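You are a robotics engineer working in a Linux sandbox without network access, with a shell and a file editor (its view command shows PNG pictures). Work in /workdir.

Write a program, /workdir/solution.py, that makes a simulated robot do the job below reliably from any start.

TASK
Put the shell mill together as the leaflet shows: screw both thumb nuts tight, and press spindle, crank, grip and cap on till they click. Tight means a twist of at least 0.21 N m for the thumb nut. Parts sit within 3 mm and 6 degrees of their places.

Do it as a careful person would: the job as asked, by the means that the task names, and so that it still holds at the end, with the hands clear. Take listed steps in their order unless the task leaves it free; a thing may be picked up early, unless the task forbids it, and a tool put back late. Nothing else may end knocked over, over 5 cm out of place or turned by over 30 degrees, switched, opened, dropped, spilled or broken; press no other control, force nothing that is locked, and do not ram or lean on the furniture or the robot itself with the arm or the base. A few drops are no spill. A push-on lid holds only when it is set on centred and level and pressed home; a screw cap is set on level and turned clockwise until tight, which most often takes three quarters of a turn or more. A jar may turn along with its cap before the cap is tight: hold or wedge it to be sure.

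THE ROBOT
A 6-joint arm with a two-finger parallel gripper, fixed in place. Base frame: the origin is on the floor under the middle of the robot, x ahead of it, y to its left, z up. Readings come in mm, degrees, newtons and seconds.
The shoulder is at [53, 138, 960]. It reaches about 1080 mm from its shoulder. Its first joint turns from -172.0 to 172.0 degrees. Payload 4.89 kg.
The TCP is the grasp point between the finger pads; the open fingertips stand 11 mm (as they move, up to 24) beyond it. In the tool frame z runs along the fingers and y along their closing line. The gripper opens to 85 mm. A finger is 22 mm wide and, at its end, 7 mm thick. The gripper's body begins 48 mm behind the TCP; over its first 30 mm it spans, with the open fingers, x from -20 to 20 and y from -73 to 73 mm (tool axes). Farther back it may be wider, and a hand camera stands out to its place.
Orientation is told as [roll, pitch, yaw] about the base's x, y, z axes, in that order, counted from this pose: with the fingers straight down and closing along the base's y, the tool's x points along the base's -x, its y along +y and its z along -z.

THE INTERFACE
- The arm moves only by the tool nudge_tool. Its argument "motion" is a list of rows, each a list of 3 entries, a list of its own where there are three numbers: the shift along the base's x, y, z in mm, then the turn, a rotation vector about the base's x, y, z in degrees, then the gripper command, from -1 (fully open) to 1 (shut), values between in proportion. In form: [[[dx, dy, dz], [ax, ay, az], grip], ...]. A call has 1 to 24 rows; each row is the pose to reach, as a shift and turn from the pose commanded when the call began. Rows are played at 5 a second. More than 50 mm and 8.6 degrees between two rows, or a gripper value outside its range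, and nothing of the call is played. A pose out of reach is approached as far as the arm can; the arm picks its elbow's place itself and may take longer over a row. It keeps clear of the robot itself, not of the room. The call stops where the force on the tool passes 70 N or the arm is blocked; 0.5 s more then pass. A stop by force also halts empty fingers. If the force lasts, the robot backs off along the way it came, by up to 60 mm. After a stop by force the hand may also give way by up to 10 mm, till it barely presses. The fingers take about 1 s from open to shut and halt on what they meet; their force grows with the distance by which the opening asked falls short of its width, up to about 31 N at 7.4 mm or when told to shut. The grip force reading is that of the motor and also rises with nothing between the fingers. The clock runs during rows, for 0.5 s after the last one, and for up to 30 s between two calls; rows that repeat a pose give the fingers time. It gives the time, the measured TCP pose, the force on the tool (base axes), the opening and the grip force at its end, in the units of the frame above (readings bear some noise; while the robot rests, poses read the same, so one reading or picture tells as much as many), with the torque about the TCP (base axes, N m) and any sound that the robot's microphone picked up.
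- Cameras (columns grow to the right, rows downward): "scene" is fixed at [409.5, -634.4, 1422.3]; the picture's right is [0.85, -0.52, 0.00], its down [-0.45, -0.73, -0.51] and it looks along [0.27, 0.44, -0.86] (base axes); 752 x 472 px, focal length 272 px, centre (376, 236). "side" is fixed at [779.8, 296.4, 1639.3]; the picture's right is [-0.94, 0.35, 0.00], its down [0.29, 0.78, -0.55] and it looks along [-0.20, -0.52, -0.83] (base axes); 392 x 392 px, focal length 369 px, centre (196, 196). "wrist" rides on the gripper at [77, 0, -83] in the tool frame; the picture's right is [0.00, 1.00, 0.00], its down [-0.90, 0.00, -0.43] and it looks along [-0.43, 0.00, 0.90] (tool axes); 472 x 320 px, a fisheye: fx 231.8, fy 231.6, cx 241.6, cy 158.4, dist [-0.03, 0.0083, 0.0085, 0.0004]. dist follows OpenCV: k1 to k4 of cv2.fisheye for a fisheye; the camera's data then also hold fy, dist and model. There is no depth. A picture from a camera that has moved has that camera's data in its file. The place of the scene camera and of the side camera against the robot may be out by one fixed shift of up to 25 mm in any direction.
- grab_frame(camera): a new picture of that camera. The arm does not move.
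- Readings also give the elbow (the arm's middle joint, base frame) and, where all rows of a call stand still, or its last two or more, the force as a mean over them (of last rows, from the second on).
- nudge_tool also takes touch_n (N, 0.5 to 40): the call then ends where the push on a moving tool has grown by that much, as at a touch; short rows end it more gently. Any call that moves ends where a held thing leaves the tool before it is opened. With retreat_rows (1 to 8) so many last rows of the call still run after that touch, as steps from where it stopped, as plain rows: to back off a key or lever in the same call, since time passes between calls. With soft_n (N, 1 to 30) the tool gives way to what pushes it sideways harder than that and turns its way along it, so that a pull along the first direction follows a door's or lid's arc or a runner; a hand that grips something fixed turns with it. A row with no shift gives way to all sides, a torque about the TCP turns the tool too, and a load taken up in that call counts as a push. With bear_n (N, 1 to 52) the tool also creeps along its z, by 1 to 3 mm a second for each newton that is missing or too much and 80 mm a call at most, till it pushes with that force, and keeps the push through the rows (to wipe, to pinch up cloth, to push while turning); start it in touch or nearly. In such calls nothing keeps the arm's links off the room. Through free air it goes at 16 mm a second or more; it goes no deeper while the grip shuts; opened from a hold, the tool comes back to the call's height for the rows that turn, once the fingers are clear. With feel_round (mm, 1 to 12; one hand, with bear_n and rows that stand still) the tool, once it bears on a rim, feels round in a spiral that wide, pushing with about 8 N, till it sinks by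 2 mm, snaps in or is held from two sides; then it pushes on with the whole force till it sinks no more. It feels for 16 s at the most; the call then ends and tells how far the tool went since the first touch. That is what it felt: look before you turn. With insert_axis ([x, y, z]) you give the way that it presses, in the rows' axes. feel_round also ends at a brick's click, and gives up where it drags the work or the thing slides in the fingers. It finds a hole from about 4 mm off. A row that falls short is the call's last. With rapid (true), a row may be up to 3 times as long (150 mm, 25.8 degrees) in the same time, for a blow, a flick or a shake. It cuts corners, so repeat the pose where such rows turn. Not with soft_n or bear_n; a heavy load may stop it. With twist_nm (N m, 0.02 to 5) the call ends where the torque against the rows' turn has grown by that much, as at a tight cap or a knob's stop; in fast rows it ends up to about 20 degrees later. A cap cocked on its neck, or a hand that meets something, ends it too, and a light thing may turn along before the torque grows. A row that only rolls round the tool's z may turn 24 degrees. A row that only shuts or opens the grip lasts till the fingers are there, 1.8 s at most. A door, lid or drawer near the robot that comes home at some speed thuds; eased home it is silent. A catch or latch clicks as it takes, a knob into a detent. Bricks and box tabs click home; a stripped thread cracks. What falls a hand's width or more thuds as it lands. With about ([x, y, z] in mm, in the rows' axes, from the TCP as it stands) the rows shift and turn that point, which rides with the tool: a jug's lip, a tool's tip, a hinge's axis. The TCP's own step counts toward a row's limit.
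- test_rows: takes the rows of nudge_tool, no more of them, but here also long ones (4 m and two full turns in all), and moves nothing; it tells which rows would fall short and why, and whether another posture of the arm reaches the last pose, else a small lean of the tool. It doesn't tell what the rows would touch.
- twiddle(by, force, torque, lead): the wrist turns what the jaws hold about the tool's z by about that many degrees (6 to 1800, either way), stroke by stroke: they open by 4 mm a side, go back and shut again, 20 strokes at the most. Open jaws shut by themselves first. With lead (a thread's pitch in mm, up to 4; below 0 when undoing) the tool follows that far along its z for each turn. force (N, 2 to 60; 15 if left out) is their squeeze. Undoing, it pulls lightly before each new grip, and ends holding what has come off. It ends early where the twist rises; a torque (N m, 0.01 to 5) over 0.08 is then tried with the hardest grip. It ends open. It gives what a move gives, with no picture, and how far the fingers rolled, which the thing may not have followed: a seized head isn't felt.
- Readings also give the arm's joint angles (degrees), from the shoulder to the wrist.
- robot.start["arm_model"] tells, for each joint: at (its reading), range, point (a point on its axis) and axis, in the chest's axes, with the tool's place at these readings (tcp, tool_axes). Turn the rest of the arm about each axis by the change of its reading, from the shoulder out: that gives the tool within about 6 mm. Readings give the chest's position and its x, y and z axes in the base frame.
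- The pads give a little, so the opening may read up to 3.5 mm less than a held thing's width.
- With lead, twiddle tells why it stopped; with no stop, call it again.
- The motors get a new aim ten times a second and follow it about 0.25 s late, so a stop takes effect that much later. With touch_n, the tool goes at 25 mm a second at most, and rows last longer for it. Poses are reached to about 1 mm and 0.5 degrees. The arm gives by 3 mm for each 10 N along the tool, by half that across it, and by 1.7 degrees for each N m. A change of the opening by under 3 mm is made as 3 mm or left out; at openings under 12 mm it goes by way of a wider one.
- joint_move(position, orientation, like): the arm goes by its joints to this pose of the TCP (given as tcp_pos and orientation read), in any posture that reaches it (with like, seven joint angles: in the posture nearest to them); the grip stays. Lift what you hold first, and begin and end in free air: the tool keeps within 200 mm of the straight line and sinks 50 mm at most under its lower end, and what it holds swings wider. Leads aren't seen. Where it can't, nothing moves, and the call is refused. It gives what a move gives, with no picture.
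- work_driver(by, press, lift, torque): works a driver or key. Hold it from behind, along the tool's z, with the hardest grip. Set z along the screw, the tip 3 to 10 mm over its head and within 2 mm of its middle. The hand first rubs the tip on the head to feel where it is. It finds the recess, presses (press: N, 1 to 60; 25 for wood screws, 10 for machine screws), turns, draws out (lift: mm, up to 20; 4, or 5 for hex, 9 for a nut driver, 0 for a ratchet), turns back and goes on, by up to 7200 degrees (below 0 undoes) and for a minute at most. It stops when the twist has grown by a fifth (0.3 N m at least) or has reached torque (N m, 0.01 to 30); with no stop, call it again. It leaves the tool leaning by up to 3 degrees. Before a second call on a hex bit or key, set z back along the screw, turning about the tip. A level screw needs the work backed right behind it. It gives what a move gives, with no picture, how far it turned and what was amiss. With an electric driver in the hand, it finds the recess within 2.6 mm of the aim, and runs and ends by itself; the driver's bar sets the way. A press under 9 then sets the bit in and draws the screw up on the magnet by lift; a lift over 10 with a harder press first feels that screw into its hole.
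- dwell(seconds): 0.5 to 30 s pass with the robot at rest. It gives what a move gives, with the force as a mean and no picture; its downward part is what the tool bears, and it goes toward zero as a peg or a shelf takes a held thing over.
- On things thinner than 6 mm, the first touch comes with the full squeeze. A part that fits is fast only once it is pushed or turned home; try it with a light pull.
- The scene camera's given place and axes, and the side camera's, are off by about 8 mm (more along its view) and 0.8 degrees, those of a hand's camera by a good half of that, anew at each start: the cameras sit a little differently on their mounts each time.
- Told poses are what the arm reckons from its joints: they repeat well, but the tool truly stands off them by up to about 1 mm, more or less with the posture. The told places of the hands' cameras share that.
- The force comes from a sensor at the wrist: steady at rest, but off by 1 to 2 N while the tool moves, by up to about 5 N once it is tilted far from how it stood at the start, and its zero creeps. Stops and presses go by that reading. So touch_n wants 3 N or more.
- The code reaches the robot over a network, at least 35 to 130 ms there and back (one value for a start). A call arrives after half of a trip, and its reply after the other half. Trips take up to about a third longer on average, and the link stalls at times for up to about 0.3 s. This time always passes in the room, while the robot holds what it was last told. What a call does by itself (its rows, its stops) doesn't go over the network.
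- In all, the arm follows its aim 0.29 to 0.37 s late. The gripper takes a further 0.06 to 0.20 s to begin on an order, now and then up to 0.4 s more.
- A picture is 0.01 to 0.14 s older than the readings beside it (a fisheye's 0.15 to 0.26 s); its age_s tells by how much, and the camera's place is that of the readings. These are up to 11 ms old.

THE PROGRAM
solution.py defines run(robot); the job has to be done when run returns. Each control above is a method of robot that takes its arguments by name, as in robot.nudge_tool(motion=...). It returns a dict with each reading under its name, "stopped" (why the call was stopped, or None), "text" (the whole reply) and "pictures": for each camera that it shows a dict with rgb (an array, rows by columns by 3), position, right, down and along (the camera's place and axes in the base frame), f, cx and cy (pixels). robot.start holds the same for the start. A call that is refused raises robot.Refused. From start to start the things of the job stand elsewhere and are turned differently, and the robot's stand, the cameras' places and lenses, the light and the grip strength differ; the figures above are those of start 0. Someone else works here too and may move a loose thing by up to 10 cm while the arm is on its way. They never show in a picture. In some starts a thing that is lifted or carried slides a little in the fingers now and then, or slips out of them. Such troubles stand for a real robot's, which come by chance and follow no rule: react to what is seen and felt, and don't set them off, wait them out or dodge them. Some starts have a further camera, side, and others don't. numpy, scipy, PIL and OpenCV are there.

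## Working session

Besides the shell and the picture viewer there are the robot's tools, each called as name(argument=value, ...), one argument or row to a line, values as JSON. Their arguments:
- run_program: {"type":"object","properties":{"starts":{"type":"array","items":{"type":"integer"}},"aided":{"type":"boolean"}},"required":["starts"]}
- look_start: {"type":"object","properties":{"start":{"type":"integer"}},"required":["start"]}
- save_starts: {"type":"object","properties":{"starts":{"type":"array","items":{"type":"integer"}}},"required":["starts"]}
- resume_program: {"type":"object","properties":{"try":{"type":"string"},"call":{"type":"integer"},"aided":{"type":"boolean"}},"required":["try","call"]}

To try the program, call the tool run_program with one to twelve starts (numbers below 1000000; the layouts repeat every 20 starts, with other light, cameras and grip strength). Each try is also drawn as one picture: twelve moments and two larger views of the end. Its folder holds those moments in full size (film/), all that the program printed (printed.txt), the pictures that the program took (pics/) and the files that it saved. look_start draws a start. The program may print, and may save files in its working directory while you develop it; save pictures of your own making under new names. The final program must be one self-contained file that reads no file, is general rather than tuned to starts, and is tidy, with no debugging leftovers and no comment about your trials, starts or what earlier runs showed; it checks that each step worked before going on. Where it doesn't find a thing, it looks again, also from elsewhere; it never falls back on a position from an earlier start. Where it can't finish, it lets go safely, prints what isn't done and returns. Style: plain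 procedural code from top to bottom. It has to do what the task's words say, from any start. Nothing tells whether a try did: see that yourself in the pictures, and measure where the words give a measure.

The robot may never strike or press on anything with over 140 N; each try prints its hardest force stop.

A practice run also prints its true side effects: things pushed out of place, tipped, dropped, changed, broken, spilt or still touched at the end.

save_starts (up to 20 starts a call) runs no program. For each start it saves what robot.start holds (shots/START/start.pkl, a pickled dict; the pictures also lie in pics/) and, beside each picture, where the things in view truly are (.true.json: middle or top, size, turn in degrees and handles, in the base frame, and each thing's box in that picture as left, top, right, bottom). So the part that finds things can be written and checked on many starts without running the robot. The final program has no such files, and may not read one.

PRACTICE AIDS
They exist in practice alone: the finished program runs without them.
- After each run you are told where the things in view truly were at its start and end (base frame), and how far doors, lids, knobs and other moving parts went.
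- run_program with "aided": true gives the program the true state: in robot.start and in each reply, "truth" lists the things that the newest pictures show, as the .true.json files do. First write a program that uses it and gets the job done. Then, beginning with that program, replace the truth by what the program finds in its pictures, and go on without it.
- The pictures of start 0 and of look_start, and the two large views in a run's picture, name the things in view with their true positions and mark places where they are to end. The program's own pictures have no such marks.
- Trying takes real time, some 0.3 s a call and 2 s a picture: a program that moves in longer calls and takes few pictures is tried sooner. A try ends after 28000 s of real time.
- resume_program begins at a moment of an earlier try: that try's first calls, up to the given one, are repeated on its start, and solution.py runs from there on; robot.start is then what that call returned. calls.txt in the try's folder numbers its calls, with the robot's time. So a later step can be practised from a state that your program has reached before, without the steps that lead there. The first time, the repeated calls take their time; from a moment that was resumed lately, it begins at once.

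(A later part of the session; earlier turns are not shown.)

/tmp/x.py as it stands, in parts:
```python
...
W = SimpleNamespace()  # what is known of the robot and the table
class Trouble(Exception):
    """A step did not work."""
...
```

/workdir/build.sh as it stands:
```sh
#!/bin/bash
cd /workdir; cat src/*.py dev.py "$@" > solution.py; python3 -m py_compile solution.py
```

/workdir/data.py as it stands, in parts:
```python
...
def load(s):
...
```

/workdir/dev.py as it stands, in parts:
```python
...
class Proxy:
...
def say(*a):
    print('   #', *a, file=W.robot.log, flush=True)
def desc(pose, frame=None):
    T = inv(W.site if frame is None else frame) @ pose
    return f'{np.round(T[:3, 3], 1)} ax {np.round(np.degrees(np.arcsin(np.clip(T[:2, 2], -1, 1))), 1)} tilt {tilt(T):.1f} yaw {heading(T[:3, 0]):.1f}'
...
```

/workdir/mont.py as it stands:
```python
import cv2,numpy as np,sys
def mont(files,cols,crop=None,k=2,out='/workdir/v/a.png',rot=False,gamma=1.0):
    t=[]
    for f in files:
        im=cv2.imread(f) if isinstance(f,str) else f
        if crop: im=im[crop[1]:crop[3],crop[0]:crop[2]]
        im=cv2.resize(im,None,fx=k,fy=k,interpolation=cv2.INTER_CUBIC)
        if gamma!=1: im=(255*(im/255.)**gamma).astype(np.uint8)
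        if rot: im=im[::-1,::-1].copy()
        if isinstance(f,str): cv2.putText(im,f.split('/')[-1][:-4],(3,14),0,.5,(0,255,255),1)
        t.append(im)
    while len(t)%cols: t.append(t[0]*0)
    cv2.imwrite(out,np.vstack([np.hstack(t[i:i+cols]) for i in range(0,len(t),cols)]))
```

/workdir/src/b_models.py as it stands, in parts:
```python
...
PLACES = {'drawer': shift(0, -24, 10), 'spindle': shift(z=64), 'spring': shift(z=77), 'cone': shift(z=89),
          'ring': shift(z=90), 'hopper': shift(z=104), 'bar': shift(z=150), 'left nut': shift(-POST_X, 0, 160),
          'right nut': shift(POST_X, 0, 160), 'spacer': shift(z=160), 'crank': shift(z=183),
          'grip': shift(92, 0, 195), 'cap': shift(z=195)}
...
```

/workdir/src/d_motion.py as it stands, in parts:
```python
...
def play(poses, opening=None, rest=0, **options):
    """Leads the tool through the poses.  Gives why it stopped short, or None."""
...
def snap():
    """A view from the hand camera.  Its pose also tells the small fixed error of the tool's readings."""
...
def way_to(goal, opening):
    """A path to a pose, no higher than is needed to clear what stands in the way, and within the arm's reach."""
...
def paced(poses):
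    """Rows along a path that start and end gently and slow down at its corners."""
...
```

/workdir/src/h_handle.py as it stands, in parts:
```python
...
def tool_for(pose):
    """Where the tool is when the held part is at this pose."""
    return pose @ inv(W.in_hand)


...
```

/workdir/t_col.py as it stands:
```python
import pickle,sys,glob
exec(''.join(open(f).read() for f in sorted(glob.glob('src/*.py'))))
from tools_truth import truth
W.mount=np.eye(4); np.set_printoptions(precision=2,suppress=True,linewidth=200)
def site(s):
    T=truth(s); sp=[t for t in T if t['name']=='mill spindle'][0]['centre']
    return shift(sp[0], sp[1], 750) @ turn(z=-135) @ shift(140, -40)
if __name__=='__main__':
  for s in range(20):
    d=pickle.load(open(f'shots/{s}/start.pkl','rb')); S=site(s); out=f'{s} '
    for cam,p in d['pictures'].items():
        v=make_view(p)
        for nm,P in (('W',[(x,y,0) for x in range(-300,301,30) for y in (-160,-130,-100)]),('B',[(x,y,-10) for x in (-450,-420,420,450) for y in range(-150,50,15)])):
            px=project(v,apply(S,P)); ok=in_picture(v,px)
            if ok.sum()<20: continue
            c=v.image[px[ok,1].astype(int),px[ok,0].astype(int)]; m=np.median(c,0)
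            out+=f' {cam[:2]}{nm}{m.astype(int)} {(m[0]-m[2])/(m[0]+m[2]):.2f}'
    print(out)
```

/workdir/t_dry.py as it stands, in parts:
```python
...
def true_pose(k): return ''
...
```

```bash
cd /workdir && cat exp_drop.py exp_spindle.py rep.sh lg.sh
```

```text
_hover, _do = hover, do_step
def hover(pose):
    name = W.step
    if name in W.to_drop:
        W.to_drop.remove(name)
        rows = paced(way_to(tool_for(W.mill @ pose), W.opening)); k = int(len(rows) * W.dice.uniform(.2, .8)) + 1
        play(rows[:k]); set_opening(W.width + 14); snap()
        say('set DROP', name, k, len(rows), desc(W.tool @ W.in_hand), true_pose(W.held.kind))
        raise Trouble('dropped')
    _hover(pose)
def do_step(name):
    W.step = name
    if len(W.troubles) > 6: raise RuntimeError(repr(W.troubles[-1]))
    _do(name)
def screw(*a): return True
_run = run
def run(robot):
    W.dice = np.random.default_rng(int(abs(robot.start['pictures']['scene']['position'][0]) * 1000))
    W.to_drop = [n for n in PLACES if W.dice.uniform() < {'spindle': .7, 'drawer': .3, 'right nut': 0}.get(n, .45)]
    _run(Proxy(robot))
_hover, _do = hover, do_step
def hover(pose):
    if W.step == 'spindle' and W.drops:
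        W.drops -= 1
        rows = paced(way_to(tool_for(W.mill @ pose), W.opening)); k = int(len(rows) * W.dice.uniform(.0, .85)) + 1
        play(rows[:k]); set_opening(W.width + 14); snap()
        say('set DROP', k, len(rows), desc(W.tool @ W.in_hand), true_pose(W.held.kind))
        raise Trouble('dropped')
    _hover(pose)
def do_step(name):
    W.step = name
    if name == 'spring': raise RuntimeError('end of experiment')
    if len(W.troubles) > 6: raise RuntimeError(repr(W.troubles[-1]))
    _do(name)
_run = run
def run(robot):
    W.dice = np.random.default_rng(int(abs(robot.start['pictures']['scene']['position'][0]) * 1000))
    W.drops = 1 + (W.dice.uniform() < .35)
    _run(Proxy(robot))
#!/bin/bash
# rep.sh RUN : the unusual lines of each start's log
for d in /workdir/runs/$(printf %03d $1)_*; do echo "== ${d##*_} $(cat $d/printed.txt | tail -2 | tr '\n' ' ')"; python3 - $d/log.txt <<'PY'
import sys,re
n=0; probes=0
for l in open(sys.argv[1]):
    w=l.split()
    if not w: continue
    if w[0].isdigit():
        n=w[0]
        m=re.search(r'heard: (.*?)( \||$)',l.strip())
        if m and m[1]!='snap': print('  ',n,'HEARD',m[1])
        m=re.search(r'stopped.*',l)
        if m and 'changed by as much' not in l and 'rose to the torque' not in l: print('  ',n,m[0][:130])
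        continue
    t=re.sub(r' +',' ',l.strip()[2:])
    if w[0]!='#': continue
    show=w[1] in('TROUBLE','NOT','set','push','LOOSE','redo')
    if w[1]=='probe': probes+=1
    if w[1]=='on':
        if probes: t+=f' probes {probes}'; show=True
        probes=0
    if w[1]=='slid': show=float(w[2])>3.5 or float(w[3])>5 or float(w[5])<.45
    if w[1]=='check': show=float(w[-3-w[::-1].index('TRUTH-off')-1])<.45 if 0 else (lambda v: v[0]<.45 or v[1]>2.6 or v[2]>4)([float(x) for x in re.findall(r'-?\d+\.?\d*',t)[:3]])
    if w[1]=='examine' and 'TRUTH' in t:
        v=[float(x) for x in re.search(r'TRUTH-off \[(.*?)\]',t)[1].split()]; show=sum(x*x for x in v)>2.6**2
    if w[1]=='mill': show=float(w[-1])<.5
    if show: print('  ',n,t[:150])
PY
done
#!/bin/bash
# lg.sh run[_startS] from to [width]
f=$(ls -d /workdir/runs/$(printf %03d ${1%%_*})_start${1#*_} 2>/dev/null || ls -d /workdir/runs/$(printf %03d ${1%%_*})_* | head -1)
awk -v a=$2 -v b=$3 '$1 ~ /^[0-9]+$/ {n=$1} n>=a && n<=b' $f/log.txt | grep -v grab_frame | sed 's/stops so far: [0-9]*, the hardest at [0-9]* N//; s/nudge_tool //; s/{} //; s/the force on the tool changed by as much as was asked/TOUCH/; s/; the commanded pose now lies on the row.s line, as far along as the tool got//; s/  */ /g' | cut -c1-${4:-260}
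```

```bash
cd /workdir && cat > exp_drop.py <<'EOF'
_hover, _do, _screw = hover, do_step, screw
def hover(pose):
    name = W.step
    if name in W.to_drop:
        W.to_drop.remove(name)
        rows = paced(way_to(tool_for(W.mill @ pose), W.opening)); k = int(len(rows) * W.dice.uniform(.0, .75)) + 1
        stopped = play(rows[:k])
        if stopped: raise Trouble(stopped)
        play(rows[k:k + 3] or [W.aim], W.width + 14, rest=2); snap()
        say('set DROP', name, k, len(rows), desc(W.tool @ W.in_hand), true_pose(W.held.kind))
        raise Trouble('dropped')
    _hover(pose)
def do_step(name):
    W.step = name
    if len(W.troubles) > 7 and not W.natural: raise RuntimeError(repr(W.troubles[-1]))
    _do(name)
def screw(*a): return _screw(*a) if W.natural else True
_run = run
def run(robot):
    import json
    pos = np.array(robot.start['pictures']['scene']['position'])
    W.natural = any(norm(pos - json.load(open(f'/workdir/runs/{r}/pics/000_scene.json'))['position']) < .2 for r in NATURAL)
    W.dice = np.random.default_rng(int(abs(pos[0]) * 1000))
    W.to_drop = [n for n in PLACES if W.dice.uniform() < {'spindle': .5, 'drawer': .3, 'right nut': 0}.get(n, .45) and not W.natural]
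    _run(Proxy(robot))
NATURAL = ['035_start129']
EOF
./build.sh exp_drop.py
```

```text
(no output)
```

run_program(
  starts=[129,132,133,134,135,136,137,138,139,140,141,142],
  aided=true,
)

```text
start 129: the program ran to its end; ended at 1418 s after 478 calls; force stops 0; side effects: none; picture: runs/036_start129/film.png
truly, at the start (base frame, mm): mill drawer middle [629.0, -35.0, 775.0], turned -135.0 degrees; coil spring middle [633.0, -372.0, 746.0], turned -39.0 degrees; cone burr middle [444.0, -106.0, 764.0], turned 78.0 degrees; ring burr middle [787.0, -139.0, 761.0], turned 4.0 degrees; red hopper middle [404.0, -460.0, 773.0], turned -119.0 degrees; bridge bar middle [346.0, -355.0, 755.0], turned -135.0 degrees; blue spacer middle [158.0, -448.0, 749.0], turned -53.0 degrees; mill spindle middle [643.0, -219.0, 821.0], turned -135.0 degrees; thumb nut middle [212.0, -342.0, 757.0], turned 171.0 degrees; thumb nut middle [299.0, -575.0, 747.0], turned 134.0 degrees; crank arm middle [307.0, -308.0, 765.0], turned -135.0 degrees; crank grip middle [232.0, -390.0, 764.0], turned 126.0 degrees; spindle cap middle [503.0, -53.0, 758.0], turned -94.0 degrees; mill box middle [516.0, -290.0, 839.0], turned -135.0 degrees; white board middle [481.0, -255.0, 759.0], turned -135.0 degrees
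truly, at the end (base frame, mm): mill drawer middle [499.0, -273.0, 785.0], turned -135.0 degrees; coil spring middle [516.0, -290.0, 833.0], turned -89.0 degrees; cone burr middle [516.0, -290.0, 853.0], turned 67.0 degrees; ring burr middle [516.0, -290.0, 851.0], turned 55.0 degrees; red hopper middle [517.0, -290.0, 877.0], turned 170.0 degrees; bridge bar middle [517.0, -291.0, 905.0], turned 45.0 degrees; blue spacer middle [516.0, -290.0, 922.0], turned -70.0 degrees; mill spindle middle [516.0, -290.0, 886.0], turned -147.0 degrees; thumb nut middle [480.0, -327.0, 917.0], turned -138.0 degrees; thumb nut middle [553.0, -253.0, 917.0], turned 151.0 degrees; crank arm middle [484.0, -322.0, 949.0], turned -135.0 degrees; crank grip middle [452.0, -355.0, 966.0], turned 109.0 degrees; spindle cap middle [516.0, -290.0, 955.0], turned -110.0 degrees; mill box middle [516.0, -290.0, 839.0], turned -135.0 degrees; white board middle [481.0, -255.0, 759.0], turned -135.0 degrees; shell mill leaflet middle [702.0, -536.0, 873.0], turned -140.0 degrees
The mill is put together.

start 132: the program ran to its end; ended at 58 s after 17 calls; force stops 0; side effects: none; picture: runs/036_start132/film.png
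truly, at the start (base frame, mm): mill drawer middle [646.0, -21.0, 775.0], turned -37.0 degrees; coil spring middle [749.0, -168.0, 756.0], turned 151.0 degrees; cone burr middle [819.0, -113.0, 754.0], turned 76.0 degrees; ring burr middle [681.0, -139.0, 761.0], turned 4.0 degrees; red hopper middle [453.0, -502.0, 773.0], turned -153.0 degrees; bridge bar middle [329.0, -651.0, 755.0], turned 176.0 degrees; blue spacer middle [390.0, -581.0, 762.0], turned -127.0 degrees; mill spindle middle [643.0, -290.0, 821.0], turned -135.0 degrees; thumb nut middle [251.0, -374.0, 757.0], turned 150.0 degrees; thumb nut middle [248.0, -540.0, 757.0], turned -102.0 degrees; crank arm middle [307.0, -379.0, 765.0], turned -135.0 degrees; crank grip middle [333.0, -530.0, 764.0], turned -67.0 degrees; spindle cap middle [802.0, -246.0, 749.0], turned 163.0 degrees
truly, at the end (base frame, mm): mill drawer middle [646.0, -21.0, 775.0], turned -37.0 degrees; coil spring middle [749.0, -168.0, 756.0], turned 151.0 degrees; cone burr middle [819.0, -113.0, 754.0], turned 76.0 degrees; ring burr middle [681.0, -139.0, 761.0], turned 4.0 degrees; red hopper middle [453.0, -502.0, 773.0], turned -153.0 degrees; bridge bar middle [329.0, -651.0, 755.0], turned 176.0 degrees; blue spacer middle [390.0, -581.0, 762.0], turned -127.0 degrees; mill spindle middle [643.0, -290.0, 821.0], turned -135.0 degrees; thumb nut middle [251.0, -374.0, 757.0], turned 150.0 degrees; thumb nut middle [248.0, -540.0, 757.0], turned -102.0 degrees; crank arm middle [307.0, -379.0, 765.0], turned -135.0 degrees; crank grip middle [333.0, -530.0, 764.0], turned -67.0 degrees; spindle cap middle [802.0, -246.0, 749.0], turned 163.0 degrees; mill box middle [516.0, -361.0, 839.0], turned -135.0 degrees
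Gave up: the board with the mill was not found. Not done: drawer, spindle, spring, cone, ring, hopper, bar, left nut, right nut, spacer, crank, grip, cap.

start 133: the program ran to its end; ended at 982 s after 421 calls; force stops 0; side effects: sm spindle was dropped, not set down; sm ring was dropped, not set down; picture: runs/036_start133/film.png
truly, at the start (base frame, mm): mill drawer middle [593.0, -70.0, 775.0], turned -135.0 degrees; coil spring middle [772.0, -123.0, 746.0], turned 129.0 degrees; cone burr middle [443.0, -115.0, 764.0], turned 85.0 degrees; ring burr middle [733.0, -159.0, 761.0], turned -19.0 degrees; red hopper middle [368.0, -528.0, 773.0], turned -43.0 degrees; bridge bar middle [311.0, -403.0, 755.0], turned -135.0 degrees; blue spacer middle [154.0, -503.0, 752.0], turned -49.0 degrees; mill spindle middle [608.0, -255.0, 821.0], turned -135.0 degrees; thumb nut middle [224.0, -494.0, 757.0], turned 104.0 degrees; thumb nut middle [279.0, -603.0, 757.0], turned -54.0 degrees; crank arm middle [231.0, -313.0, 754.0], turned -171.0 degrees; crank grip middle [216.0, -563.0, 754.0], turned -81.0 degrees; spindle cap middle [701.0, -38.0, 749.0], turned -57.0 degrees; mill box middle [481.0, -325.0, 839.0], turned -135.0 degrees; white board middle [445.0, -290.0, 759.0], turned -135.0 degrees; shell mill leaflet middle [692.0, -455.0, 873.0], turned -130.0 degrees
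truly, at the end (base frame, mm): mill drawer middle [464.0, -308.0, 785.0], turned -135.0 degrees; coil spring middle [581.0, -207.0, 756.0], turned 64.0 degrees; cone burr middle [481.0, -325.0, 841.0], turned 17.0 degrees; ring burr middle [722.0, -246.0, 764.0], turned 139.0 degrees; red hopper middle [368.0, -528.0, 773.0], turned -43.0 degrees; bridge bar middle [311.0, -403.0, 755.0], turned -135.0 degrees; blue spacer middle [154.0, -503.0, 752.0], turned -49.0 degrees; mill spindle middle [481.0, -325.0, 886.0], turned -118.0 degrees; thumb nut middle [224.0, -494.0, 757.0], turned 104.0 degrees; thumb nut middle [279.0, -603.0, 757.0], turned -54.0 degrees; crank arm middle [231.0, -313.0, 754.0], turned -171.0 degrees; crank grip middle [216.0, -563.0, 754.0], turned -81.0 degrees; spindle cap middle [701.0, -38.0, 749.0], turned -57.0 degrees; straining cloth middle [225.0, -793.0, 760.0], its own corners [[241.0, -729.0, 741.0], [159.0, -789.0, 741.0], [185.0, -864.0, 741.0], [334.0, -766.0, 741.0]], 29% lying open
Gave up: Lost('the fingers have no room at the ring'). Not done: ring, hopper, bar, left nut, right nut, spacer, crank, grip, cap.

start 134: the program ran to its end; ended at 673 s after 250 calls; force stops 0; side effects: none; picture: runs/036_start134/film.png
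truly, at the start (base frame, mm): mill drawer middle [798.0, 12.0, 773.0], turned -110.0 degrees; coil spring middle [696.0, -441.0, 746.0], turned 179.0 degrees; cone burr middle [598.0, -93.0, 764.0], turned -19.0 degrees; ring burr middle [896.0, -59.0, 751.0], turned 139.0 degrees; red hopper middle [534.0, -508.0, 773.0], turned 20.0 degrees; bridge bar middle [452.0, -403.0, 755.0], turned -135.0 degrees; blue spacer middle [309.0, -424.0, 762.0], turned 55.0 degrees; mill spindle middle [749.0, -255.0, 821.0], turned -135.0 degrees; thumb nut middle [390.0, -496.0, 757.0], turned 12.0 degrees; thumb nut middle [331.0, -525.0, 752.0], turned -52.0 degrees; crank arm middle [361.0, -359.0, 759.0], turned -33.0 degrees; crank grip middle [352.0, -635.0, 754.0], turned 132.0 degrees; spindle cap middle [635.0, -55.0, 758.0], turned -151.0 degrees
truly, at the end (base frame, mm): mill drawer middle [606.0, -308.0, 785.0], turned -135.0 degrees; coil spring middle [625.0, -339.0, 845.0], turned 165.0 degrees; cone burr middle [598.0, -93.0, 764.0], turned -19.0 degrees; ring burr middle [896.0, -59.0, 751.0], turned 139.0 degrees; red hopper middle [534.0, -508.0, 773.0], turned 20.0 degrees; bridge bar middle [452.0, -403.0, 755.0], turned -135.0 degrees; blue spacer middle [309.0, -424.0, 762.0], turned 55.0 degrees; mill spindle middle [622.0, -325.0, 886.0], turned -145.0 degrees; thumb nut middle [390.0, -496.0, 757.0], turned 12.0 degrees; thumb nut middle [331.0, -525.0, 752.0], turned -53.0 degrees; crank arm middle [361.0, -359.0, 759.0], turned -33.0 degrees; crank grip middle [352.0, -635.0, 754.0], turned 132.0 degrees; spindle cap middle [635.0, -55.0, 758.0], turned -151.0 degrees
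Gave up: Lost('the spring is not where it was seen'). Not done: spring, cone, ring, hopper, bar, left nut, right nut, spacer, crank, grip, cap.

start 135: the program ran to its end; ended at 1042 s after 522 calls; force stops 0; side effects: none; picture: runs/036_start135/film.png
truly, at the start (base frame, mm): mill drawer middle [694.0, -44.0, 774.0], turned 138.0 degrees; coil spring middle [440.0, -255.0, 756.0], turned 144.0 degrees; cone burr middle [520.0, -178.0, 764.0], turned -66.0 degrees; ring burr middle [877.0, -184.0, 751.0], turned -138.0 degrees; red hopper middle [441.0, -546.0, 773.0], turned -135.0 degrees; bridge bar middle [382.0, -474.0, 755.0], turned -135.0 degrees; blue spacer middle [223.0, -484.0, 762.0], turned 59.0 degrees; mill spindle middle [679.0, -325.0, 821.0], turned -135.0 degrees; thumb nut middle [368.0, -581.0, 757.0], turned -117.0 degrees; thumb nut middle [268.0, -603.0, 752.0], turned 166.0 degrees; crank arm middle [343.0, -414.0, 765.0], turned -135.0 degrees; crank grip middle [285.0, -682.0, 754.0], turned 163.0 degrees; spindle cap middle [618.0, -130.0, 758.0], turned 78.0 degrees
truly, at the end (base frame, mm): mill drawer middle [534.0, -379.0, 785.0], turned -135.0 degrees; cone burr middle [551.0, -396.0, 853.0], turned -67.0 degrees; ring burr middle [552.0, -395.0, 851.0], turned 79.0 degrees; red hopper middle [552.0, -395.0, 877.0], turned -35.0 degrees; bridge bar middle [551.0, -396.0, 905.0], turned -135.0 degrees; blue spacer middle [551.0, -396.0, 922.0], turned 102.0 degrees; mill spindle middle [552.0, -396.0, 886.0], turned -118.0 degrees; thumb nut middle [588.0, -359.0, 924.0], turned 177.0 degrees; thumb nut middle [515.0, -433.0, 924.0], turned 0.0 degrees; crank arm middle [520.0, -428.0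, 949.0], turned -135.0 degrees; crank grip middle [487.0, -461.0, 966.0], turned -166.0 degrees; spindle cap middle [551.0, -396.0, 956.0], turned 63.0 degrees; mill box middle [552.0, -396.0, 839.0], turned -135.0 degrees; white board middle [516.0, -361.0, 759.0], turned -135.0 degrees; shell mill leaflet middle [806.0, -498.0, 873.0], turned -131.0 degrees
The mill is put together.

start 136: the program ran to its end; ended at 1349 s after 610 calls; force stops 0; side effects: none; picture: runs/036_start136/film.png
truly, at the start (base frame, mm): mill drawer middle [558.0, -176.0, 775.0], turned -135.0 degrees; coil spring middle [663.0, -149.0, 748.0], turned 137.0 degrees; cone burr middle [409.0, -181.0, 759.0], turned -151.0 degrees; ring burr middle [737.0, -307.0, 751.0], turned 123.0 degrees; red hopper middle [354.0, -559.0, 773.0], turned -135.0 degrees; bridge bar middle [276.0, -509.0, 755.0], turned -135.0 degrees; blue spacer middle [130.0, -567.0, 762.0], turned 81.0 degrees; mill spindle middle [573.0, -361.0, 821.0], turned -135.0 degrees; thumb nut middle [232.0, -652.0, 757.0], turned 62.0 degrees; thumb nut middle [303.0, -617.0, 757.0], turned -53.0 degrees; crank arm middle [234.0, -431.0, 761.0], turned -171.0 degrees; crank grip middle [106.0, -508.0, 763.0], turned 147.0 degrees; spindle cap middle [790.0, -238.0, 749.0], turned 61.0 degrees
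truly, at the end (base frame, mm): mill drawer middle [428.0, -415.0, 785.0], turned -135.0 degrees; cone burr middle [445.0, -431.0, 853.0], turned -161.0 degrees; ring burr middle [446.0, -431.0, 851.0], turned 57.0 degrees; red hopper middle [445.0, -432.0, 877.0], turned 166.0 degrees; bridge bar middle [445.0, -432.0, 905.0], turned -135.0 degrees; blue spacer middle [130.0, -567.0, 762.0], turned 81.0 degrees; mill spindle middle [445.0, -431.0, 886.0], turned -131.0 degrees; thumb nut middle [482.0, -1196.0, 752.0], turned -81.0 degrees; thumb nut middle [482.0, -394.0, 924.0], turned -103.0 degrees; crank arm middle [234.0, -431.0, 761.0], turned -171.0 degrees; crank grip middle [102.0, -510.0, 762.0], turned -175.0 degrees; spindle cap middle [790.0, -238.0, 749.0], turned 61.0 degrees; straining cloth middle [190.0, -899.0, 760.0], its own corners [[206.0, -835.0, 741.0], [124.0, -895.0, 741.0], [150.0, -970.0, 741.0], [299.0, -872.0, 741.0]], 29% lying open
Gave up: Lost('the nut is not where it was seen'). Not done: right nut, spacer, crank, grip, cap.

start 137: the program ran to its end; ended at 1099 s after 558 calls; force stops 0; side effects: none; picture: runs/036_start137/film.png
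truly, at the start (base frame, mm): mill drawer middle [781.0, -25.0, 775.0], turned -56.0 degrees; coil spring middle [856.0, -96.0, 756.0], turned -167.0 degrees; cone burr middle [560.0, -133.0, 764.0], turned -105.0 degrees; ring burr middle [542.0, -216.0, 761.0], turned -23.0 degrees; red hopper middle [530.0, -453.0, 773.0], turned -135.0 degrees; bridge bar middle [427.0, -546.0, 755.0], turned -57.0 degrees; blue spacer middle [386.0, -599.0, 749.0], turned -46.0 degrees; mill spindle middle [750.0, -255.0, 821.0], turned -135.0 degrees; thumb nut middle [499.0, -537.0, 757.0], turned -179.0 degrees; thumb nut middle [329.0, -339.0, 752.0], turned -64.0 degrees; crank arm middle [256.0, -446.0, 756.0], turned -98.0 degrees; crank grip middle [322.0, -534.0, 754.0], turned -165.0 degrees; spindle cap middle [920.0, -231.0, 750.0], turned -113.0 degrees; mill box middle [622.0, -325.0, 839.0], turned -135.0 degrees; white board middle [587.0, -290.0, 759.0], turned -135.0 degrees; straining cloth middle [367.0, -793.0, 760.0], its own corners [[383.0, -729.0, 741.0], [301.0, -789.0, 741.0], [327.0, -864.0, 741.0], [476.0, -766.0, 741.0]], 29% lying open
truly, at the end (base frame, mm): mill drawer middle [605.0, -308.0, 785.0], turned -135.0 degrees; coil spring middle [622.0, -325.0, 833.0], turned 63.0 degrees; cone burr middle [623.0, -325.0, 853.0], turned -124.0 degrees; ring burr middle [622.0, -326.0, 851.0], turned -24.0 degrees; red hopper middle [622.0, -325.0, 877.0], turned 146.0 degrees; bridge bar middle [623.0, -325.0, 905.0], turned 45.0 degrees; blue spacer middle [622.0, -325.0, 922.0], turned 41.0 degrees; mill spindle middle [622.0, -325.0, 886.0], turned -145.0 degrees; thumb nut middle [659.0, -288.0, 924.0], turned 111.0 degrees; thumb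 nut middle [585.0, -362.0, 924.0], turned 30.0 degrees; crank arm middle [590.0, -357.0, 949.0], turned -135.0 degrees; crank grip middle [557.0, -390.0, 966.0], turned 146.0 degrees; spindle cap middle [622.0, -325.0, 955.0], turned 49.0 degrees; mill box middle [622.0, -325.0, 839.0], turned -135.0 degrees; shell mill leaflet middle [786.0, -501.0, 873.0], turned -129.0 degrees; white board middle [587.0, -290.0, 759.0], turned -135.0 degrees
The mill is put together.

start 138: the program ran to its end; ended at 629 s after 234 calls; force stops 0; side effects: none; picture: runs/036_start138/film.png
truly, at the start (base frame, mm): mill drawer middle [645.0, 34.0, 775.0], turned -155.0 degrees; coil spring middle [538.0, -98.0, 756.0], turned -9.0 degrees; cone burr middle [771.0, -110.0, 764.0], turned -119.0 degrees; ring burr middle [814.0, -164.0, 751.0], turned -162.0 degrees; red hopper middle [408.0, -466.0, 773.0], turned 6.0 degrees; bridge bar middle [346.0, -330.0, 755.0], turned 101.0 degrees; blue spacer middle [209.0, -453.0, 762.0], turned -19.0 degrees; mill spindle middle [643.0, -219.0, 821.0], turned -135.0 degrees; thumb nut middle [150.0, -415.0, 752.0], turned -109.0 degrees; thumb nut middle [242.0, -515.0, 754.0], turned -30.0 degrees; crank arm middle [238.0, -337.0, 759.0], turned 136.0 degrees; crank grip middle [329.0, -549.0, 764.0], turned -97.0 degrees; spindle cap middle [792.0, -55.0, 749.0], turned -164.0 degrees; mill box middle [516.0, -290.0, 839.0], turned -135.0 degrees; white board middle [481.0, -255.0, 759.0], turned -135.0 degrees
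truly, at the end (base frame, mm): mill drawer middle [499.0, -274.0, 785.0], turned -135.0 degrees; coil spring middle [538.0, -98.0, 756.0], turned -9.0 degrees; cone burr middle [771.0, -110.0, 764.0], turned -119.0 degrees; ring burr middle [814.0, -164.0, 751.0], turned -162.0 degrees; red hopper middle [408.0, -466.0, 773.0], turned 6.0 degrees; bridge bar middle [346.0, -330.0, 755.0], turned 101.0 degrees; blue spacer middle [209.0, -453.0, 762.0], turned -19.0 degrees; mill spindle middle [649.0, -388.0, 745.0], turned 133.0 degrees; thumb nut middle [150.0, -415.0, 752.0], turned -109.0 degrees; thumb nut middle [242.0, -515.0, 754.0], turned -30.0 degrees; crank arm middle [238.0, -337.0, 759.0], turned 136.0 degrees; crank grip middle [329.0, -549.0, 764.0], turned -97.0 degrees; spindle cap middle [792.0, -55.0, 749.0], turned -164.0 degrees
Gave up: Lost('the fingers have no room at the spindle'). Not done: spindle, spring, cone, ring, hopper, bar, left nut, right nut, spacer, crank, grip, cap.

start 139: the program ran to its end; ended at 629 s after 236 calls; force stops 0; side effects: none; picture: runs/036_start139/film.png
truly, at the start (base frame, mm): mill drawer middle [634.0, -23.0, 775.0], turned -159.0 degrees; coil spring middle [753.0, -291.0, 746.0], turned 127.0 degrees; cone burr middle [721.0, -156.0, 764.0], turned -40.0 degrees; ring burr middle [494.0, -126.0, 761.0], turned -92.0 degrees; red hopper middle [440.0, -521.0, 773.0], turned 55.0 degrees; bridge bar middle [321.0, -420.0, 755.0], turned 115.0 degrees; blue spacer middle [194.0, -431.0, 762.0], turned 2.0 degrees; mill spindle middle [643.0, -290.0, 821.0], turned -135.0 degrees; thumb nut middle [322.0, -617.0, 757.0], turned -180.0 degrees; thumb nut middle [259.0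, -462.0, 757.0], turned 171.0 degrees; crank arm middle [364.0, -565.0, 761.0], turned -49.0 degrees; crank grip middle [232.0, -613.0, 754.0], turned -107.0 degrees; spindle cap middle [839.0, -130.0, 749.0], turned 135.0 degrees; mill box middle [516.0, -361.0, 839.0], turned -135.0 degrees; white board middle [481.0, -325.0, 759.0], turned -135.0 degrees
truly, at the end (base frame, mm): mill drawer middle [499.0, -344.0, 785.0], turned -135.0 degrees; coil spring middle [558.0, -337.0, 830.0], turned 36.0 degrees; cone burr middle [721.0, -156.0, 764.0], turned -40.0 degrees; ring burr middle [494.0, -126.0, 761.0], turned -92.0 degrees; red hopper middle [440.0, -521.0, 773.0], turned 55.0 degrees; bridge bar middle [321.0, -420.0, 755.0], turned 115.0 degrees; blue spacer middle [194.0, -431.0, 762.0], turned 2.0 degrees; mill spindle middle [516.0, -361.0, 886.0], turned -141.0 degrees; thumb nut middle [322.0, -617.0, 757.0], turned -180.0 degrees; thumb nut middle [259.0, -462.0, 757.0], turned 171.0 degrees; crank arm middle [364.0, -565.0, 761.0], turned -49.0 degrees; crank grip middle [232.0, -613.0, 754.0], turned -107.0 degrees; spindle cap middle [839.0, -130.0, 749.0], turned 135.0 degrees; straining cloth middle [260.0, -828.0, 760.0], its own corners [[277.0, -764.0, 741.0], [195.0, -824.0, 741.0], [221.0, -900.0, 741.0], [370.0, -802.0, 741.0]], 29% lying open
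Gave up: Lost('the fingers have no room at the spring'). Not done: spring, cone, ring, hopper, bar, left nut, right nut, spacer, crank, grip, cap.

start 140: the program ran to its end; ended at 1765 s after 823 calls; force stops 0; side effects: sm cone was dropped, not set down; sm hopper was dropped, not set down; sm ring was dropped, not set down; picture: runs/036_start140/film.png
truly, at the start (base frame, mm): mill drawer middle [698.0, 65.0, 775.0], turned -24.0 degrees; coil spring middle [531.0, -45.0, 756.0], turned -64.0 degrees; cone burr middle [493.0, -138.0, 764.0], turned 164.0 degrees; ring burr middle [891.0, -71.0, 751.0], turned 67.0 degrees; red hopper middle [460.0, -382.0, 773.0], turned -135.0 degrees; bridge bar middle [210.0, -409.0, 752.0], turned -62.0 degrees; blue spacer middle [355.0, -536.0, 762.0], turned 47.0 degrees; mill spindle middle [679.0, -184.0, 821.0], turned -135.0 degrees; thumb nut middle [432.0, -459.0, 757.0], turned -161.0 degrees; thumb nut middle [259.0, -284.0, 757.0], turned -122.0 degrees; crank arm middle [345.0, -265.0, 761.0], turned -87.0 degrees; crank grip middle [305.0, -397.0, 764.0], turned -146.0 degrees; spindle cap middle [818.0, -12.0, 749.0], turned 119.0 degrees
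truly, at the end (base frame, mm): mill drawer middle [535.0, -238.0, 785.0], turned -135.0 degrees; coil spring middle [552.0, -254.0, 833.0], turned -80.0 degrees; cone burr middle [551.0, -254.0, 853.0], turned 158.0 degrees; ring burr middle [552.0, -255.0, 851.0], turned -168.0 degrees; red hopper middle [551.0, -254.0, 877.0], turned 36.0 degrees; bridge bar middle [552.0, -255.0, 905.0], turned -135.0 degrees; blue spacer middle [551.0, -255.0, 922.0], turned 66.0 degrees; mill spindle middle [552.0, -255.0, 886.0], turned 154.0 degrees; thumb nut middle [589.0, -218.0, 924.0], turned 128.0 degrees; thumb nut middle [515.0, -291.0, 924.0], turned 4.0 degrees; crank arm middle [520.0, -287.0, 949.0], turned -135.0 degrees; crank grip middle [487.0, -320.0, 966.0], turned 176.0 degrees; spindle cap middle [576.0, -242.0, 920.0], turned -40.0 degrees
Gave up: Lost('the fingers have no room at the cap'). Not done: cap.

start 141: the program ran to its end; ended at 683 s after 298 calls; force stops 0; side effects: none; picture: runs/036_start141/film.png
truly, at the start (base frame, mm): mill drawer middle [661.0, -111.0, 772.0], turned -23.0 degrees; coil spring middle [378.0, -187.0, 756.0], turned 75.0 degrees; cone burr middle [438.0, -174.0, 764.0], turned -63.0 degrees; ring burr middle [496.0, -55.0, 761.0], turned -95.0 degrees; red hopper middle [298.0, -576.0, 773.0], turned 70.0 degrees; bridge bar middle [240.0, -474.0, 755.0], turned -135.0 degrees; blue spacer middle [158.0, -661.0, 749.0], turned 132.0 degrees; mill spindle middle [537.0, -325.0, 821.0], turned -135.0 degrees; thumb nut middle [144.0, -634.0, 747.0], turned 51.0 degrees; thumb nut middle [188.0, -557.0, 757.0], turned -152.0 degrees; crank arm middle [156.0, -373.0, 756.0], turned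 -86.0 degrees; crank grip middle [110.0, -568.0, 764.0], turned 140.0 degrees; spindle cap middle [360.0, -282.0, 758.0], turned 74.0 degrees; mill box middle [410.0, -396.0, 839.0], turned -135.0 degrees; white board middle [375.0, -361.0, 759.0], turned -135.0 degrees; shell mill leaflet middle [607.0, -591.0, 873.0], turned -138.0 degrees
truly, at the end (base frame, mm): mill drawer middle [394.0, -379.0, 785.0], turned -135.0 degrees; coil spring middle [378.0, -187.0, 756.0], turned 75.0 degrees; cone burr middle [438.0, -174.0, 764.0], turned -63.0 degrees; ring burr middle [496.0, -55.0, 761.0], turned -95.0 degrees; red hopper middle [298.0, -576.0, 773.0], turned 70.0 degrees; bridge bar middle [240.0, -474.0, 755.0], turned -135.0 degrees; blue spacer middle [158.0, -661.0, 749.0], turned 132.0 degrees; mill spindle middle [588.0, -166.0, 755.0], turned 46.0 degrees; thumb nut middle [144.0, -634.0, 747.0], turned 51.0 degrees; thumb nut middle [188.0, -557.0, 757.0], turned -152.0 degrees; crank arm middle [156.0, -373.0, 756.0], turned -86.0 degrees; crank grip middle [113.0, -562.0, 764.0], turned 74.0 degrees; spindle cap middle [475.0, -234.0, 758.0], turned 73.0 degrees; mill box middle [410.0, -396.0, 839.0], turned -135.0 degrees; white board middle [375.0, -361.0, 759.0], turned -135.0 degrees; shell mill leaflet middle [607.0, -591.0, 873.0], turned -138.0 degrees
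Gave up: Trouble('the spindle could not be gripped'). Not done: spindle, spring, cone, ring, hopper, bar, left nut, right nut, spacer, crank, grip, cap.

start 142: the program ran to its end; ended at 1310 s after 664 calls; force stops 0; side effects: none; picture: runs/036_start142/film.png
truly, at the start (base frame, mm): mill drawer middle [699.0, -251.0, 775.0], turned -136.0 degrees; coil spring middle [801.0, -396.0, 746.0], turned -24.0 degrees; cone burr middle [532.0, -253.0, 764.0], turned 67.0 degrees; ring burr middle [441.0, -321.0, 761.0], turned 127.0 degrees; red hopper middle [443.0, -680.0, 773.0], turned 35.0 degrees; bridge bar middle [245.0, -708.0, 755.0], turned 128.0 degrees; blue spacer middle [341.0, -642.0, 762.0], turned -58.0 degrees; mill spindle middle [643.0, -431.0, 821.0], turned -135.0 degrees; thumb nut middle [388.0, -612.0, 757.0], turned 100.0 degrees; thumb nut middle [318.0, -782.0, 757.0], turned -59.0 degrees; crank arm middle [287.0, -494.0, 761.0], turned -100.0 degrees; crank grip middle [178.0, -590.0, 764.0], turned -13.0 degrees; spindle cap middle [842.0, -274.0, 749.0], turned -41.0 degrees
truly, at the end (base frame, mm): mill drawer middle [500.0, -485.0, 785.0], turned -135.0 degrees; coil spring middle [516.0, -501.0, 833.0], turned -157.0 degrees; cone burr middle [516.0, -502.0, 853.0], turned -36.0 degrees; ring burr middle [516.0, -503.0, 851.0], turned 155.0 degrees; red hopper middle [516.0, -502.0, 877.0], turned 35.0 degrees; bridge bar middle [516.0, -503.0, 905.0], turned 45.0 degrees; blue spacer middle [517.0, -502.0, 922.0], turned -4.0 degrees; mill spindle middle [516.0, -502.0, 886.0], turned -132.0 degrees; thumb nut middle [480.0, -539.0, 924.0], turned -137.0 degrees; thumb nut middle [553.0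, -465.0, 924.0], turned -116.0 degrees; crank arm middle [484.0, -534.0, 949.0], turned -135.0 degrees; crank grip middle [452.0, -567.0, 966.0], turned -22.0 degrees; spindle cap middle [516.0, -502.0, 955.0], turned -53.0 degrees; mill box middle [516.0, -502.0, 839.0], turned -135.0 degrees; shell mill leaflet middle [720.0, -672.0, 873.0], turned -138.0 degrees; white board middle [481.0, -467.0, 759.0], turned -135.0 degrees
The mill is put together.
```

```bash
cd /workdir; ./lg.sh 36_132 0 20 200 | grep -v "^  File\|^    \|^ File\|^ raise\|^ find\|^$"; ls runs/036_start132/pics; python3 -c "
from mont import *
import glob
d='runs/036_start132/pics/'
fs=sorted(glob.glob(d+'*_wrist.png'))
ims=[cv2.resize(cv2.imread(f),(472,320)) for f in sorted(glob.glob(d+'000_s*.png'))]+[cv2.imread(f) for f in fs[:5]]
mont(ims,3,k=1)
"
```

```text
1 14 t 4.6 p [ -89.9 -117.7 344. ] F [-0.3 -1.4 0.3] T [-0.17, -0.09, 0.02] w 85.2 0.0 
3 10 t 7.5 p [ 60.1 -138.9 382.3] F [-0.7 0.7 -0.9] T [-0.01, 0.12, -0.02] w 85.2 0.1 
 # board [ 493.44 -350.74 793.58] -132.9736343577994 0.25029100348093236 0.30603779662285735
 # TROUBLE Traceback (most recent call last):
 ~~~~~~~~~~^^^^^^^^^^^^^^^^
<run_path>.Trouble: the board with the mill was not found
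5 10 t 15.5 p [ -50.3 -117.9 344. ] F [ 0.2 -1.7 0.8] T [-0.17, -0.2, -0.01] w 85.2 0.1 
7 10 t 18.3 p [ 100.2 -138.8 382.5] F [-0.1 0.2 -1.2] T [0.0, 0.01, 0.01] w 85.2 0.0 
 # board [ 493.55 -352.5 791.85] -133.37838587470648 0.2390769251548223 0.33345967690704315
 # TROUBLE Traceback (most recent call last):
 ~~~~~~~~~~^^^^^^^^^^^^^^^^
<run_path>.Trouble: the board with the mill was not found
9 10 t 30.9 p [ -9.8 -117.7 344.3] F [-0.7 -1.8 -0.2] T [-0.27, -0.1, 0.02] w 85.2 0.1 
11 10 t 33.8 p [ 140.1 -138.9 382.2] F [-1.6 0.4 -0.2] T [-0.09, 0.2, -0.06] w 85.2 0.1 
 # board [ 483.39 -356.5 793.91] -137.314703191129 0.27084572456119943 0.31730008286245587
 # TROUBLE Traceback (most recent call last):
 ~~~~~~~~~~^^^^^^^^^^^^^^^^
<run_path>.Trouble: the board with the mill was not found
13 10 t 50.6 p [ 30.1 -116.9 344.5] F [ 0.8 -0.3 0.3] T [0.03, -0.12, -0.01] w 85.2 0.2 
15 10 t 53.5 p [ 180.2 -138.8 382.1] F [-1.1 0.4 -0.7] T [-0.07, 0.15, -0.04] w 85.2 0.1 
 # board [ 482.68 -359.71 796.83] -133.23803836468008 0.2414718358182924 0.32351164104578495
 # TROUBLE Traceback (most recent call last):
 ~~~~~~~~~~^^^^^^^^^^^^^^^^
<run_path>.Trouble: the board with the mill was not found
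 # FAILED Traceback (most recent call last):
 get_bearings()
 ~~~~~~~~~~~~^^
 ~~~~~~~~~~^^^^^^^^^^^^^^^^
<run_path>.Trouble: the board with the mill was not found
17 7 {'touch_n': 10} t 57.6 p [ 154.7 -107. 370.5] F [-0.5 1. -1.7] T [0.0, 0.11, -0.03] w 85.2 0.0 
000_scene.json
000_scene.png
000_side.json
000_side.png
000_wrist.json
000_wrist.png
002_wrist.json
002_wrist.png
005_wrist.json
005_wrist.png
008_wrist.json
008_wrist.png
010_wrist.json
010_wrist.png
013_wrist.json
013_wrist.png
015_wrist.json
015_wrist.png
018_wrist.json
018_wrist.png
020_wrist.json
020_wrist.png
```

View /workdir/v/a.png

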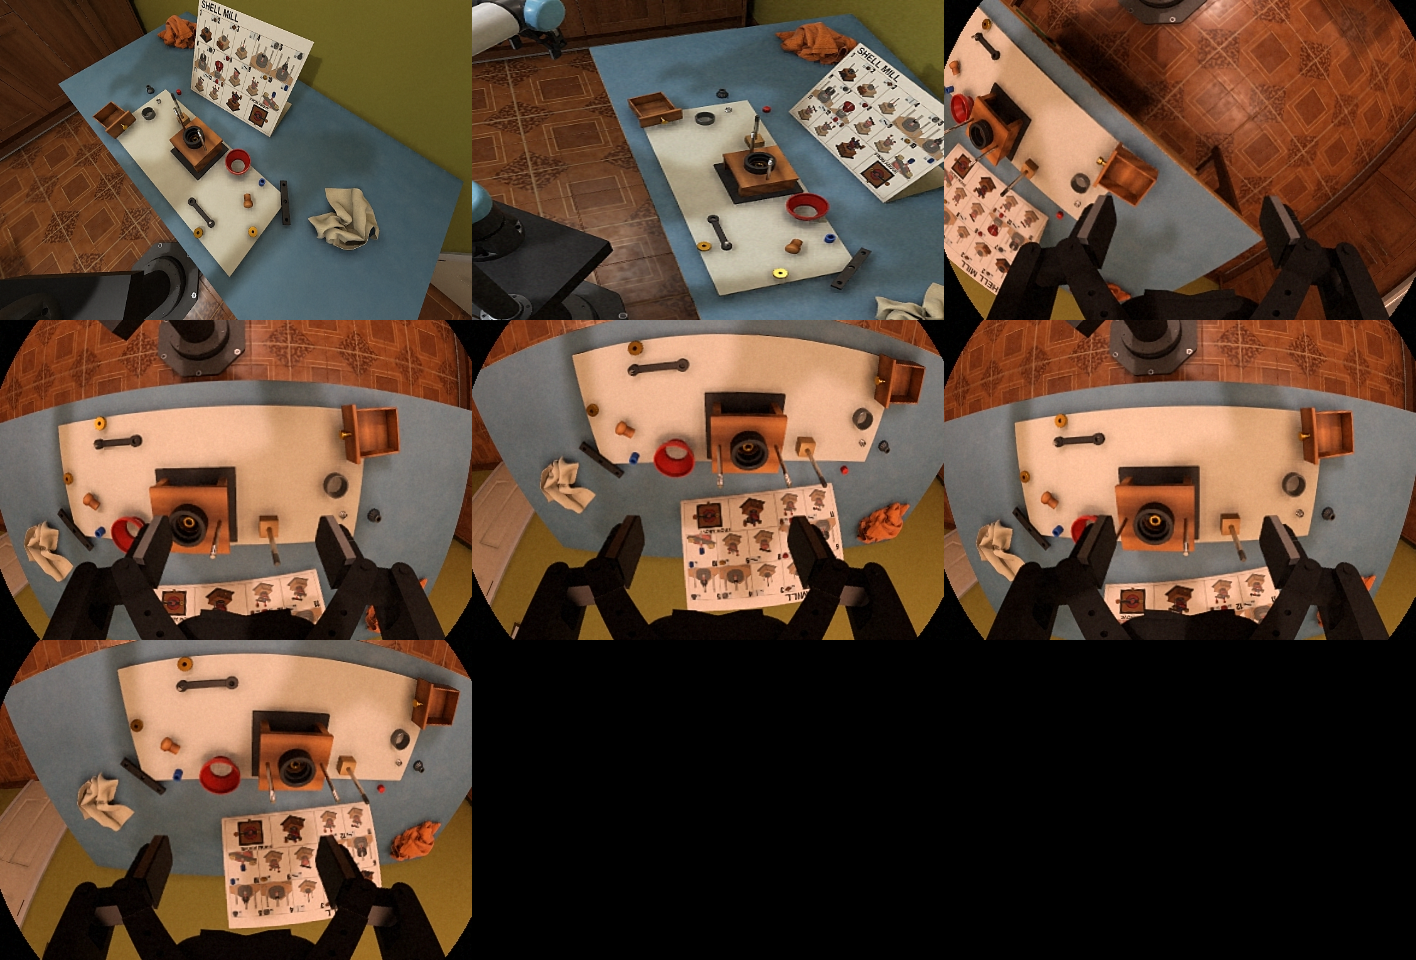

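save_starts(
  starts=[5000,5001,5002,5003,5004,5005,5006,5007,5008,5009,5010,5011,5012,5013,5014,5015,5016,5017,5018,5019],
)

```text
shots/5000: start.pkl, pics/000_scene.true.json, pics/000_wrist.true.json, pics/000_side.true.json
shots/5001: start.pkl, pics/000_scene.true.json, pics/000_wrist.true.json, pics/000_side.true.json
shots/5002: start.pkl, pics/000_scene.true.json, pics/000_wrist.true.json, pics/000_side.true.json
shots/5003: start.pkl, pics/000_scene.true.json, pics/000_wrist.true.json, pics/000_side.true.json
shots/5004: start.pkl, pics/000_scene.true.json, pics/000_wrist.true.json, pics/000_side.true.json
shots/5005: start.pkl, pics/000_scene.true.json, pics/000_wrist.true.json, pics/000_side.true.json
shots/5006: start.pkl, pics/000_scene.true.json, pics/000_wrist.true.json, pics/000_side.true.json
shots/5007: start.pkl, pics/000_scene.true.json, pics/000_wrist.true.json, pics/000_side.true.json
shots/5008: start.pkl, pics/000_scene.true.json, pics/000_wrist.true.json, pics/000_side.true.json
shots/5009: start.pkl, pics/000_scene.true.json, pics/000_wrist.true.json, pics/000_side.true.json
shots/5010: start.pkl, pics/000_scene.true.json, pics/000_wrist.true.json, pics/000_side.true.json
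shots/5011: start.pkl, pics/000_scene.true.json, pics/000_wrist.true.json, pics/000_side.true.json
shots/5012: start.pkl, pics/000_scene.true.json, pics/000_wrist.true.json, pics/000_side.true.json
shots/5013: start.pkl, pics/000_scene.true.json, pics/000_wrist.true.json, pics/000_side.true.json
shots/5014: start.pkl, pics/000_scene.true.json, pics/000_wrist.true.json, pics/000_side.true.json
shots/5015: start.pkl, pics/000_scene.true.json, pics/000_wrist.true.json, pics/000_side.true.json
shots/5016: start.pkl, pics/000_scene.true.json, pics/000_wrist.true.json, pics/000_side.true.json
shots/5017: start.pkl, pics/000_scene.true.json, pics/000_wrist.true.json, pics/000_side.true.json
shots/5018: start.pkl, pics/000_scene.true.json, pics/000_wrist.true.json, pics/000_side.true.json
shots/5019: start.pkl, pics/000_scene.true.json, pics/000_wrist.true.json, pics/000_side.true.json
```

```bash
cd /workdir && cat t_board.py; ls shots | tr '\n' ' '; ls runs | sed 's/.*start//' | sort -n | uniq | wc -l; ls shots/5000 shots/5000/pics; python3 -c "
import pickle
for s in range(20):
    d=pickle.load(open(f'v/world{s}.pkl','rb')); print(s,d['site'][:3,3].round(),end='; ')
"
```

```text
from t_col import *
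import time
for s in range(20):
    d=pickle.load(open(f'shots/{s}/start.pkl','rb')); S=site(s); t0=time.time()
    views=[make_view(p) for p in d['pictures'].values()]
    for vs in (views, views[:2]):
        pose,share=search(vs,board_marks([25]),np.eye(4),(100,-800,600,-200),(900,800,900,20),30000)
        T=inv(S)@pose; print(s,T[:3,3],round(heading(T[:3,0]),1),round(share,2),round(time.time()-t0,1),end=' | ')
    print(d['tcp_pos'],d['orientation'],d['joint angles'][-1])
0 1 10 11 12 13 14 15 16 17 18 19 2 3 4 5 5000 5001 5002 5003 5004 5005 5006 5007 5008 5009 5010 5011 5012 5013 5014 5015 5016 5017 5018 5019 6 7 8 9 103
shots/5000:
pics
start.pkl

shots/5000/pics:
000_scene.json
000_scene.png
000_scene.true.json
000_side.json
000_side.png
000_side.true.json
000_wrist.json
000_wrist.png
000_wrist.true.json
0 [ 552. -255.  750.]; 1 [ 411. -396.  751.]; 2 [ 515. -503.  750.]; 3 [ 481. -326.  750.]; 4 [ 551. -254.  750.]; 5 [ 482. -325.  750.]; 6 [ 588. -361.  750.]; 7 [ 516. -361.  750.]; 8 [ 481. -396.  750.]; 9 [ 517. -289.  750.]; 10 [ 516. -502.  750.]; 11 [ 444. -362.  750.]; 12 [ 516. -361.  750.]; 13 [ 482. -325.  750.]; 14 [ 623. -325.  751.]; 15 [ 550. -396.  749.]; 16 [ 446. -431.  750.]; 17 [ 622. -324.  750.]; 18 [ 517. -291.  751.]; 19 [ 515. -360.  750.]; 
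```

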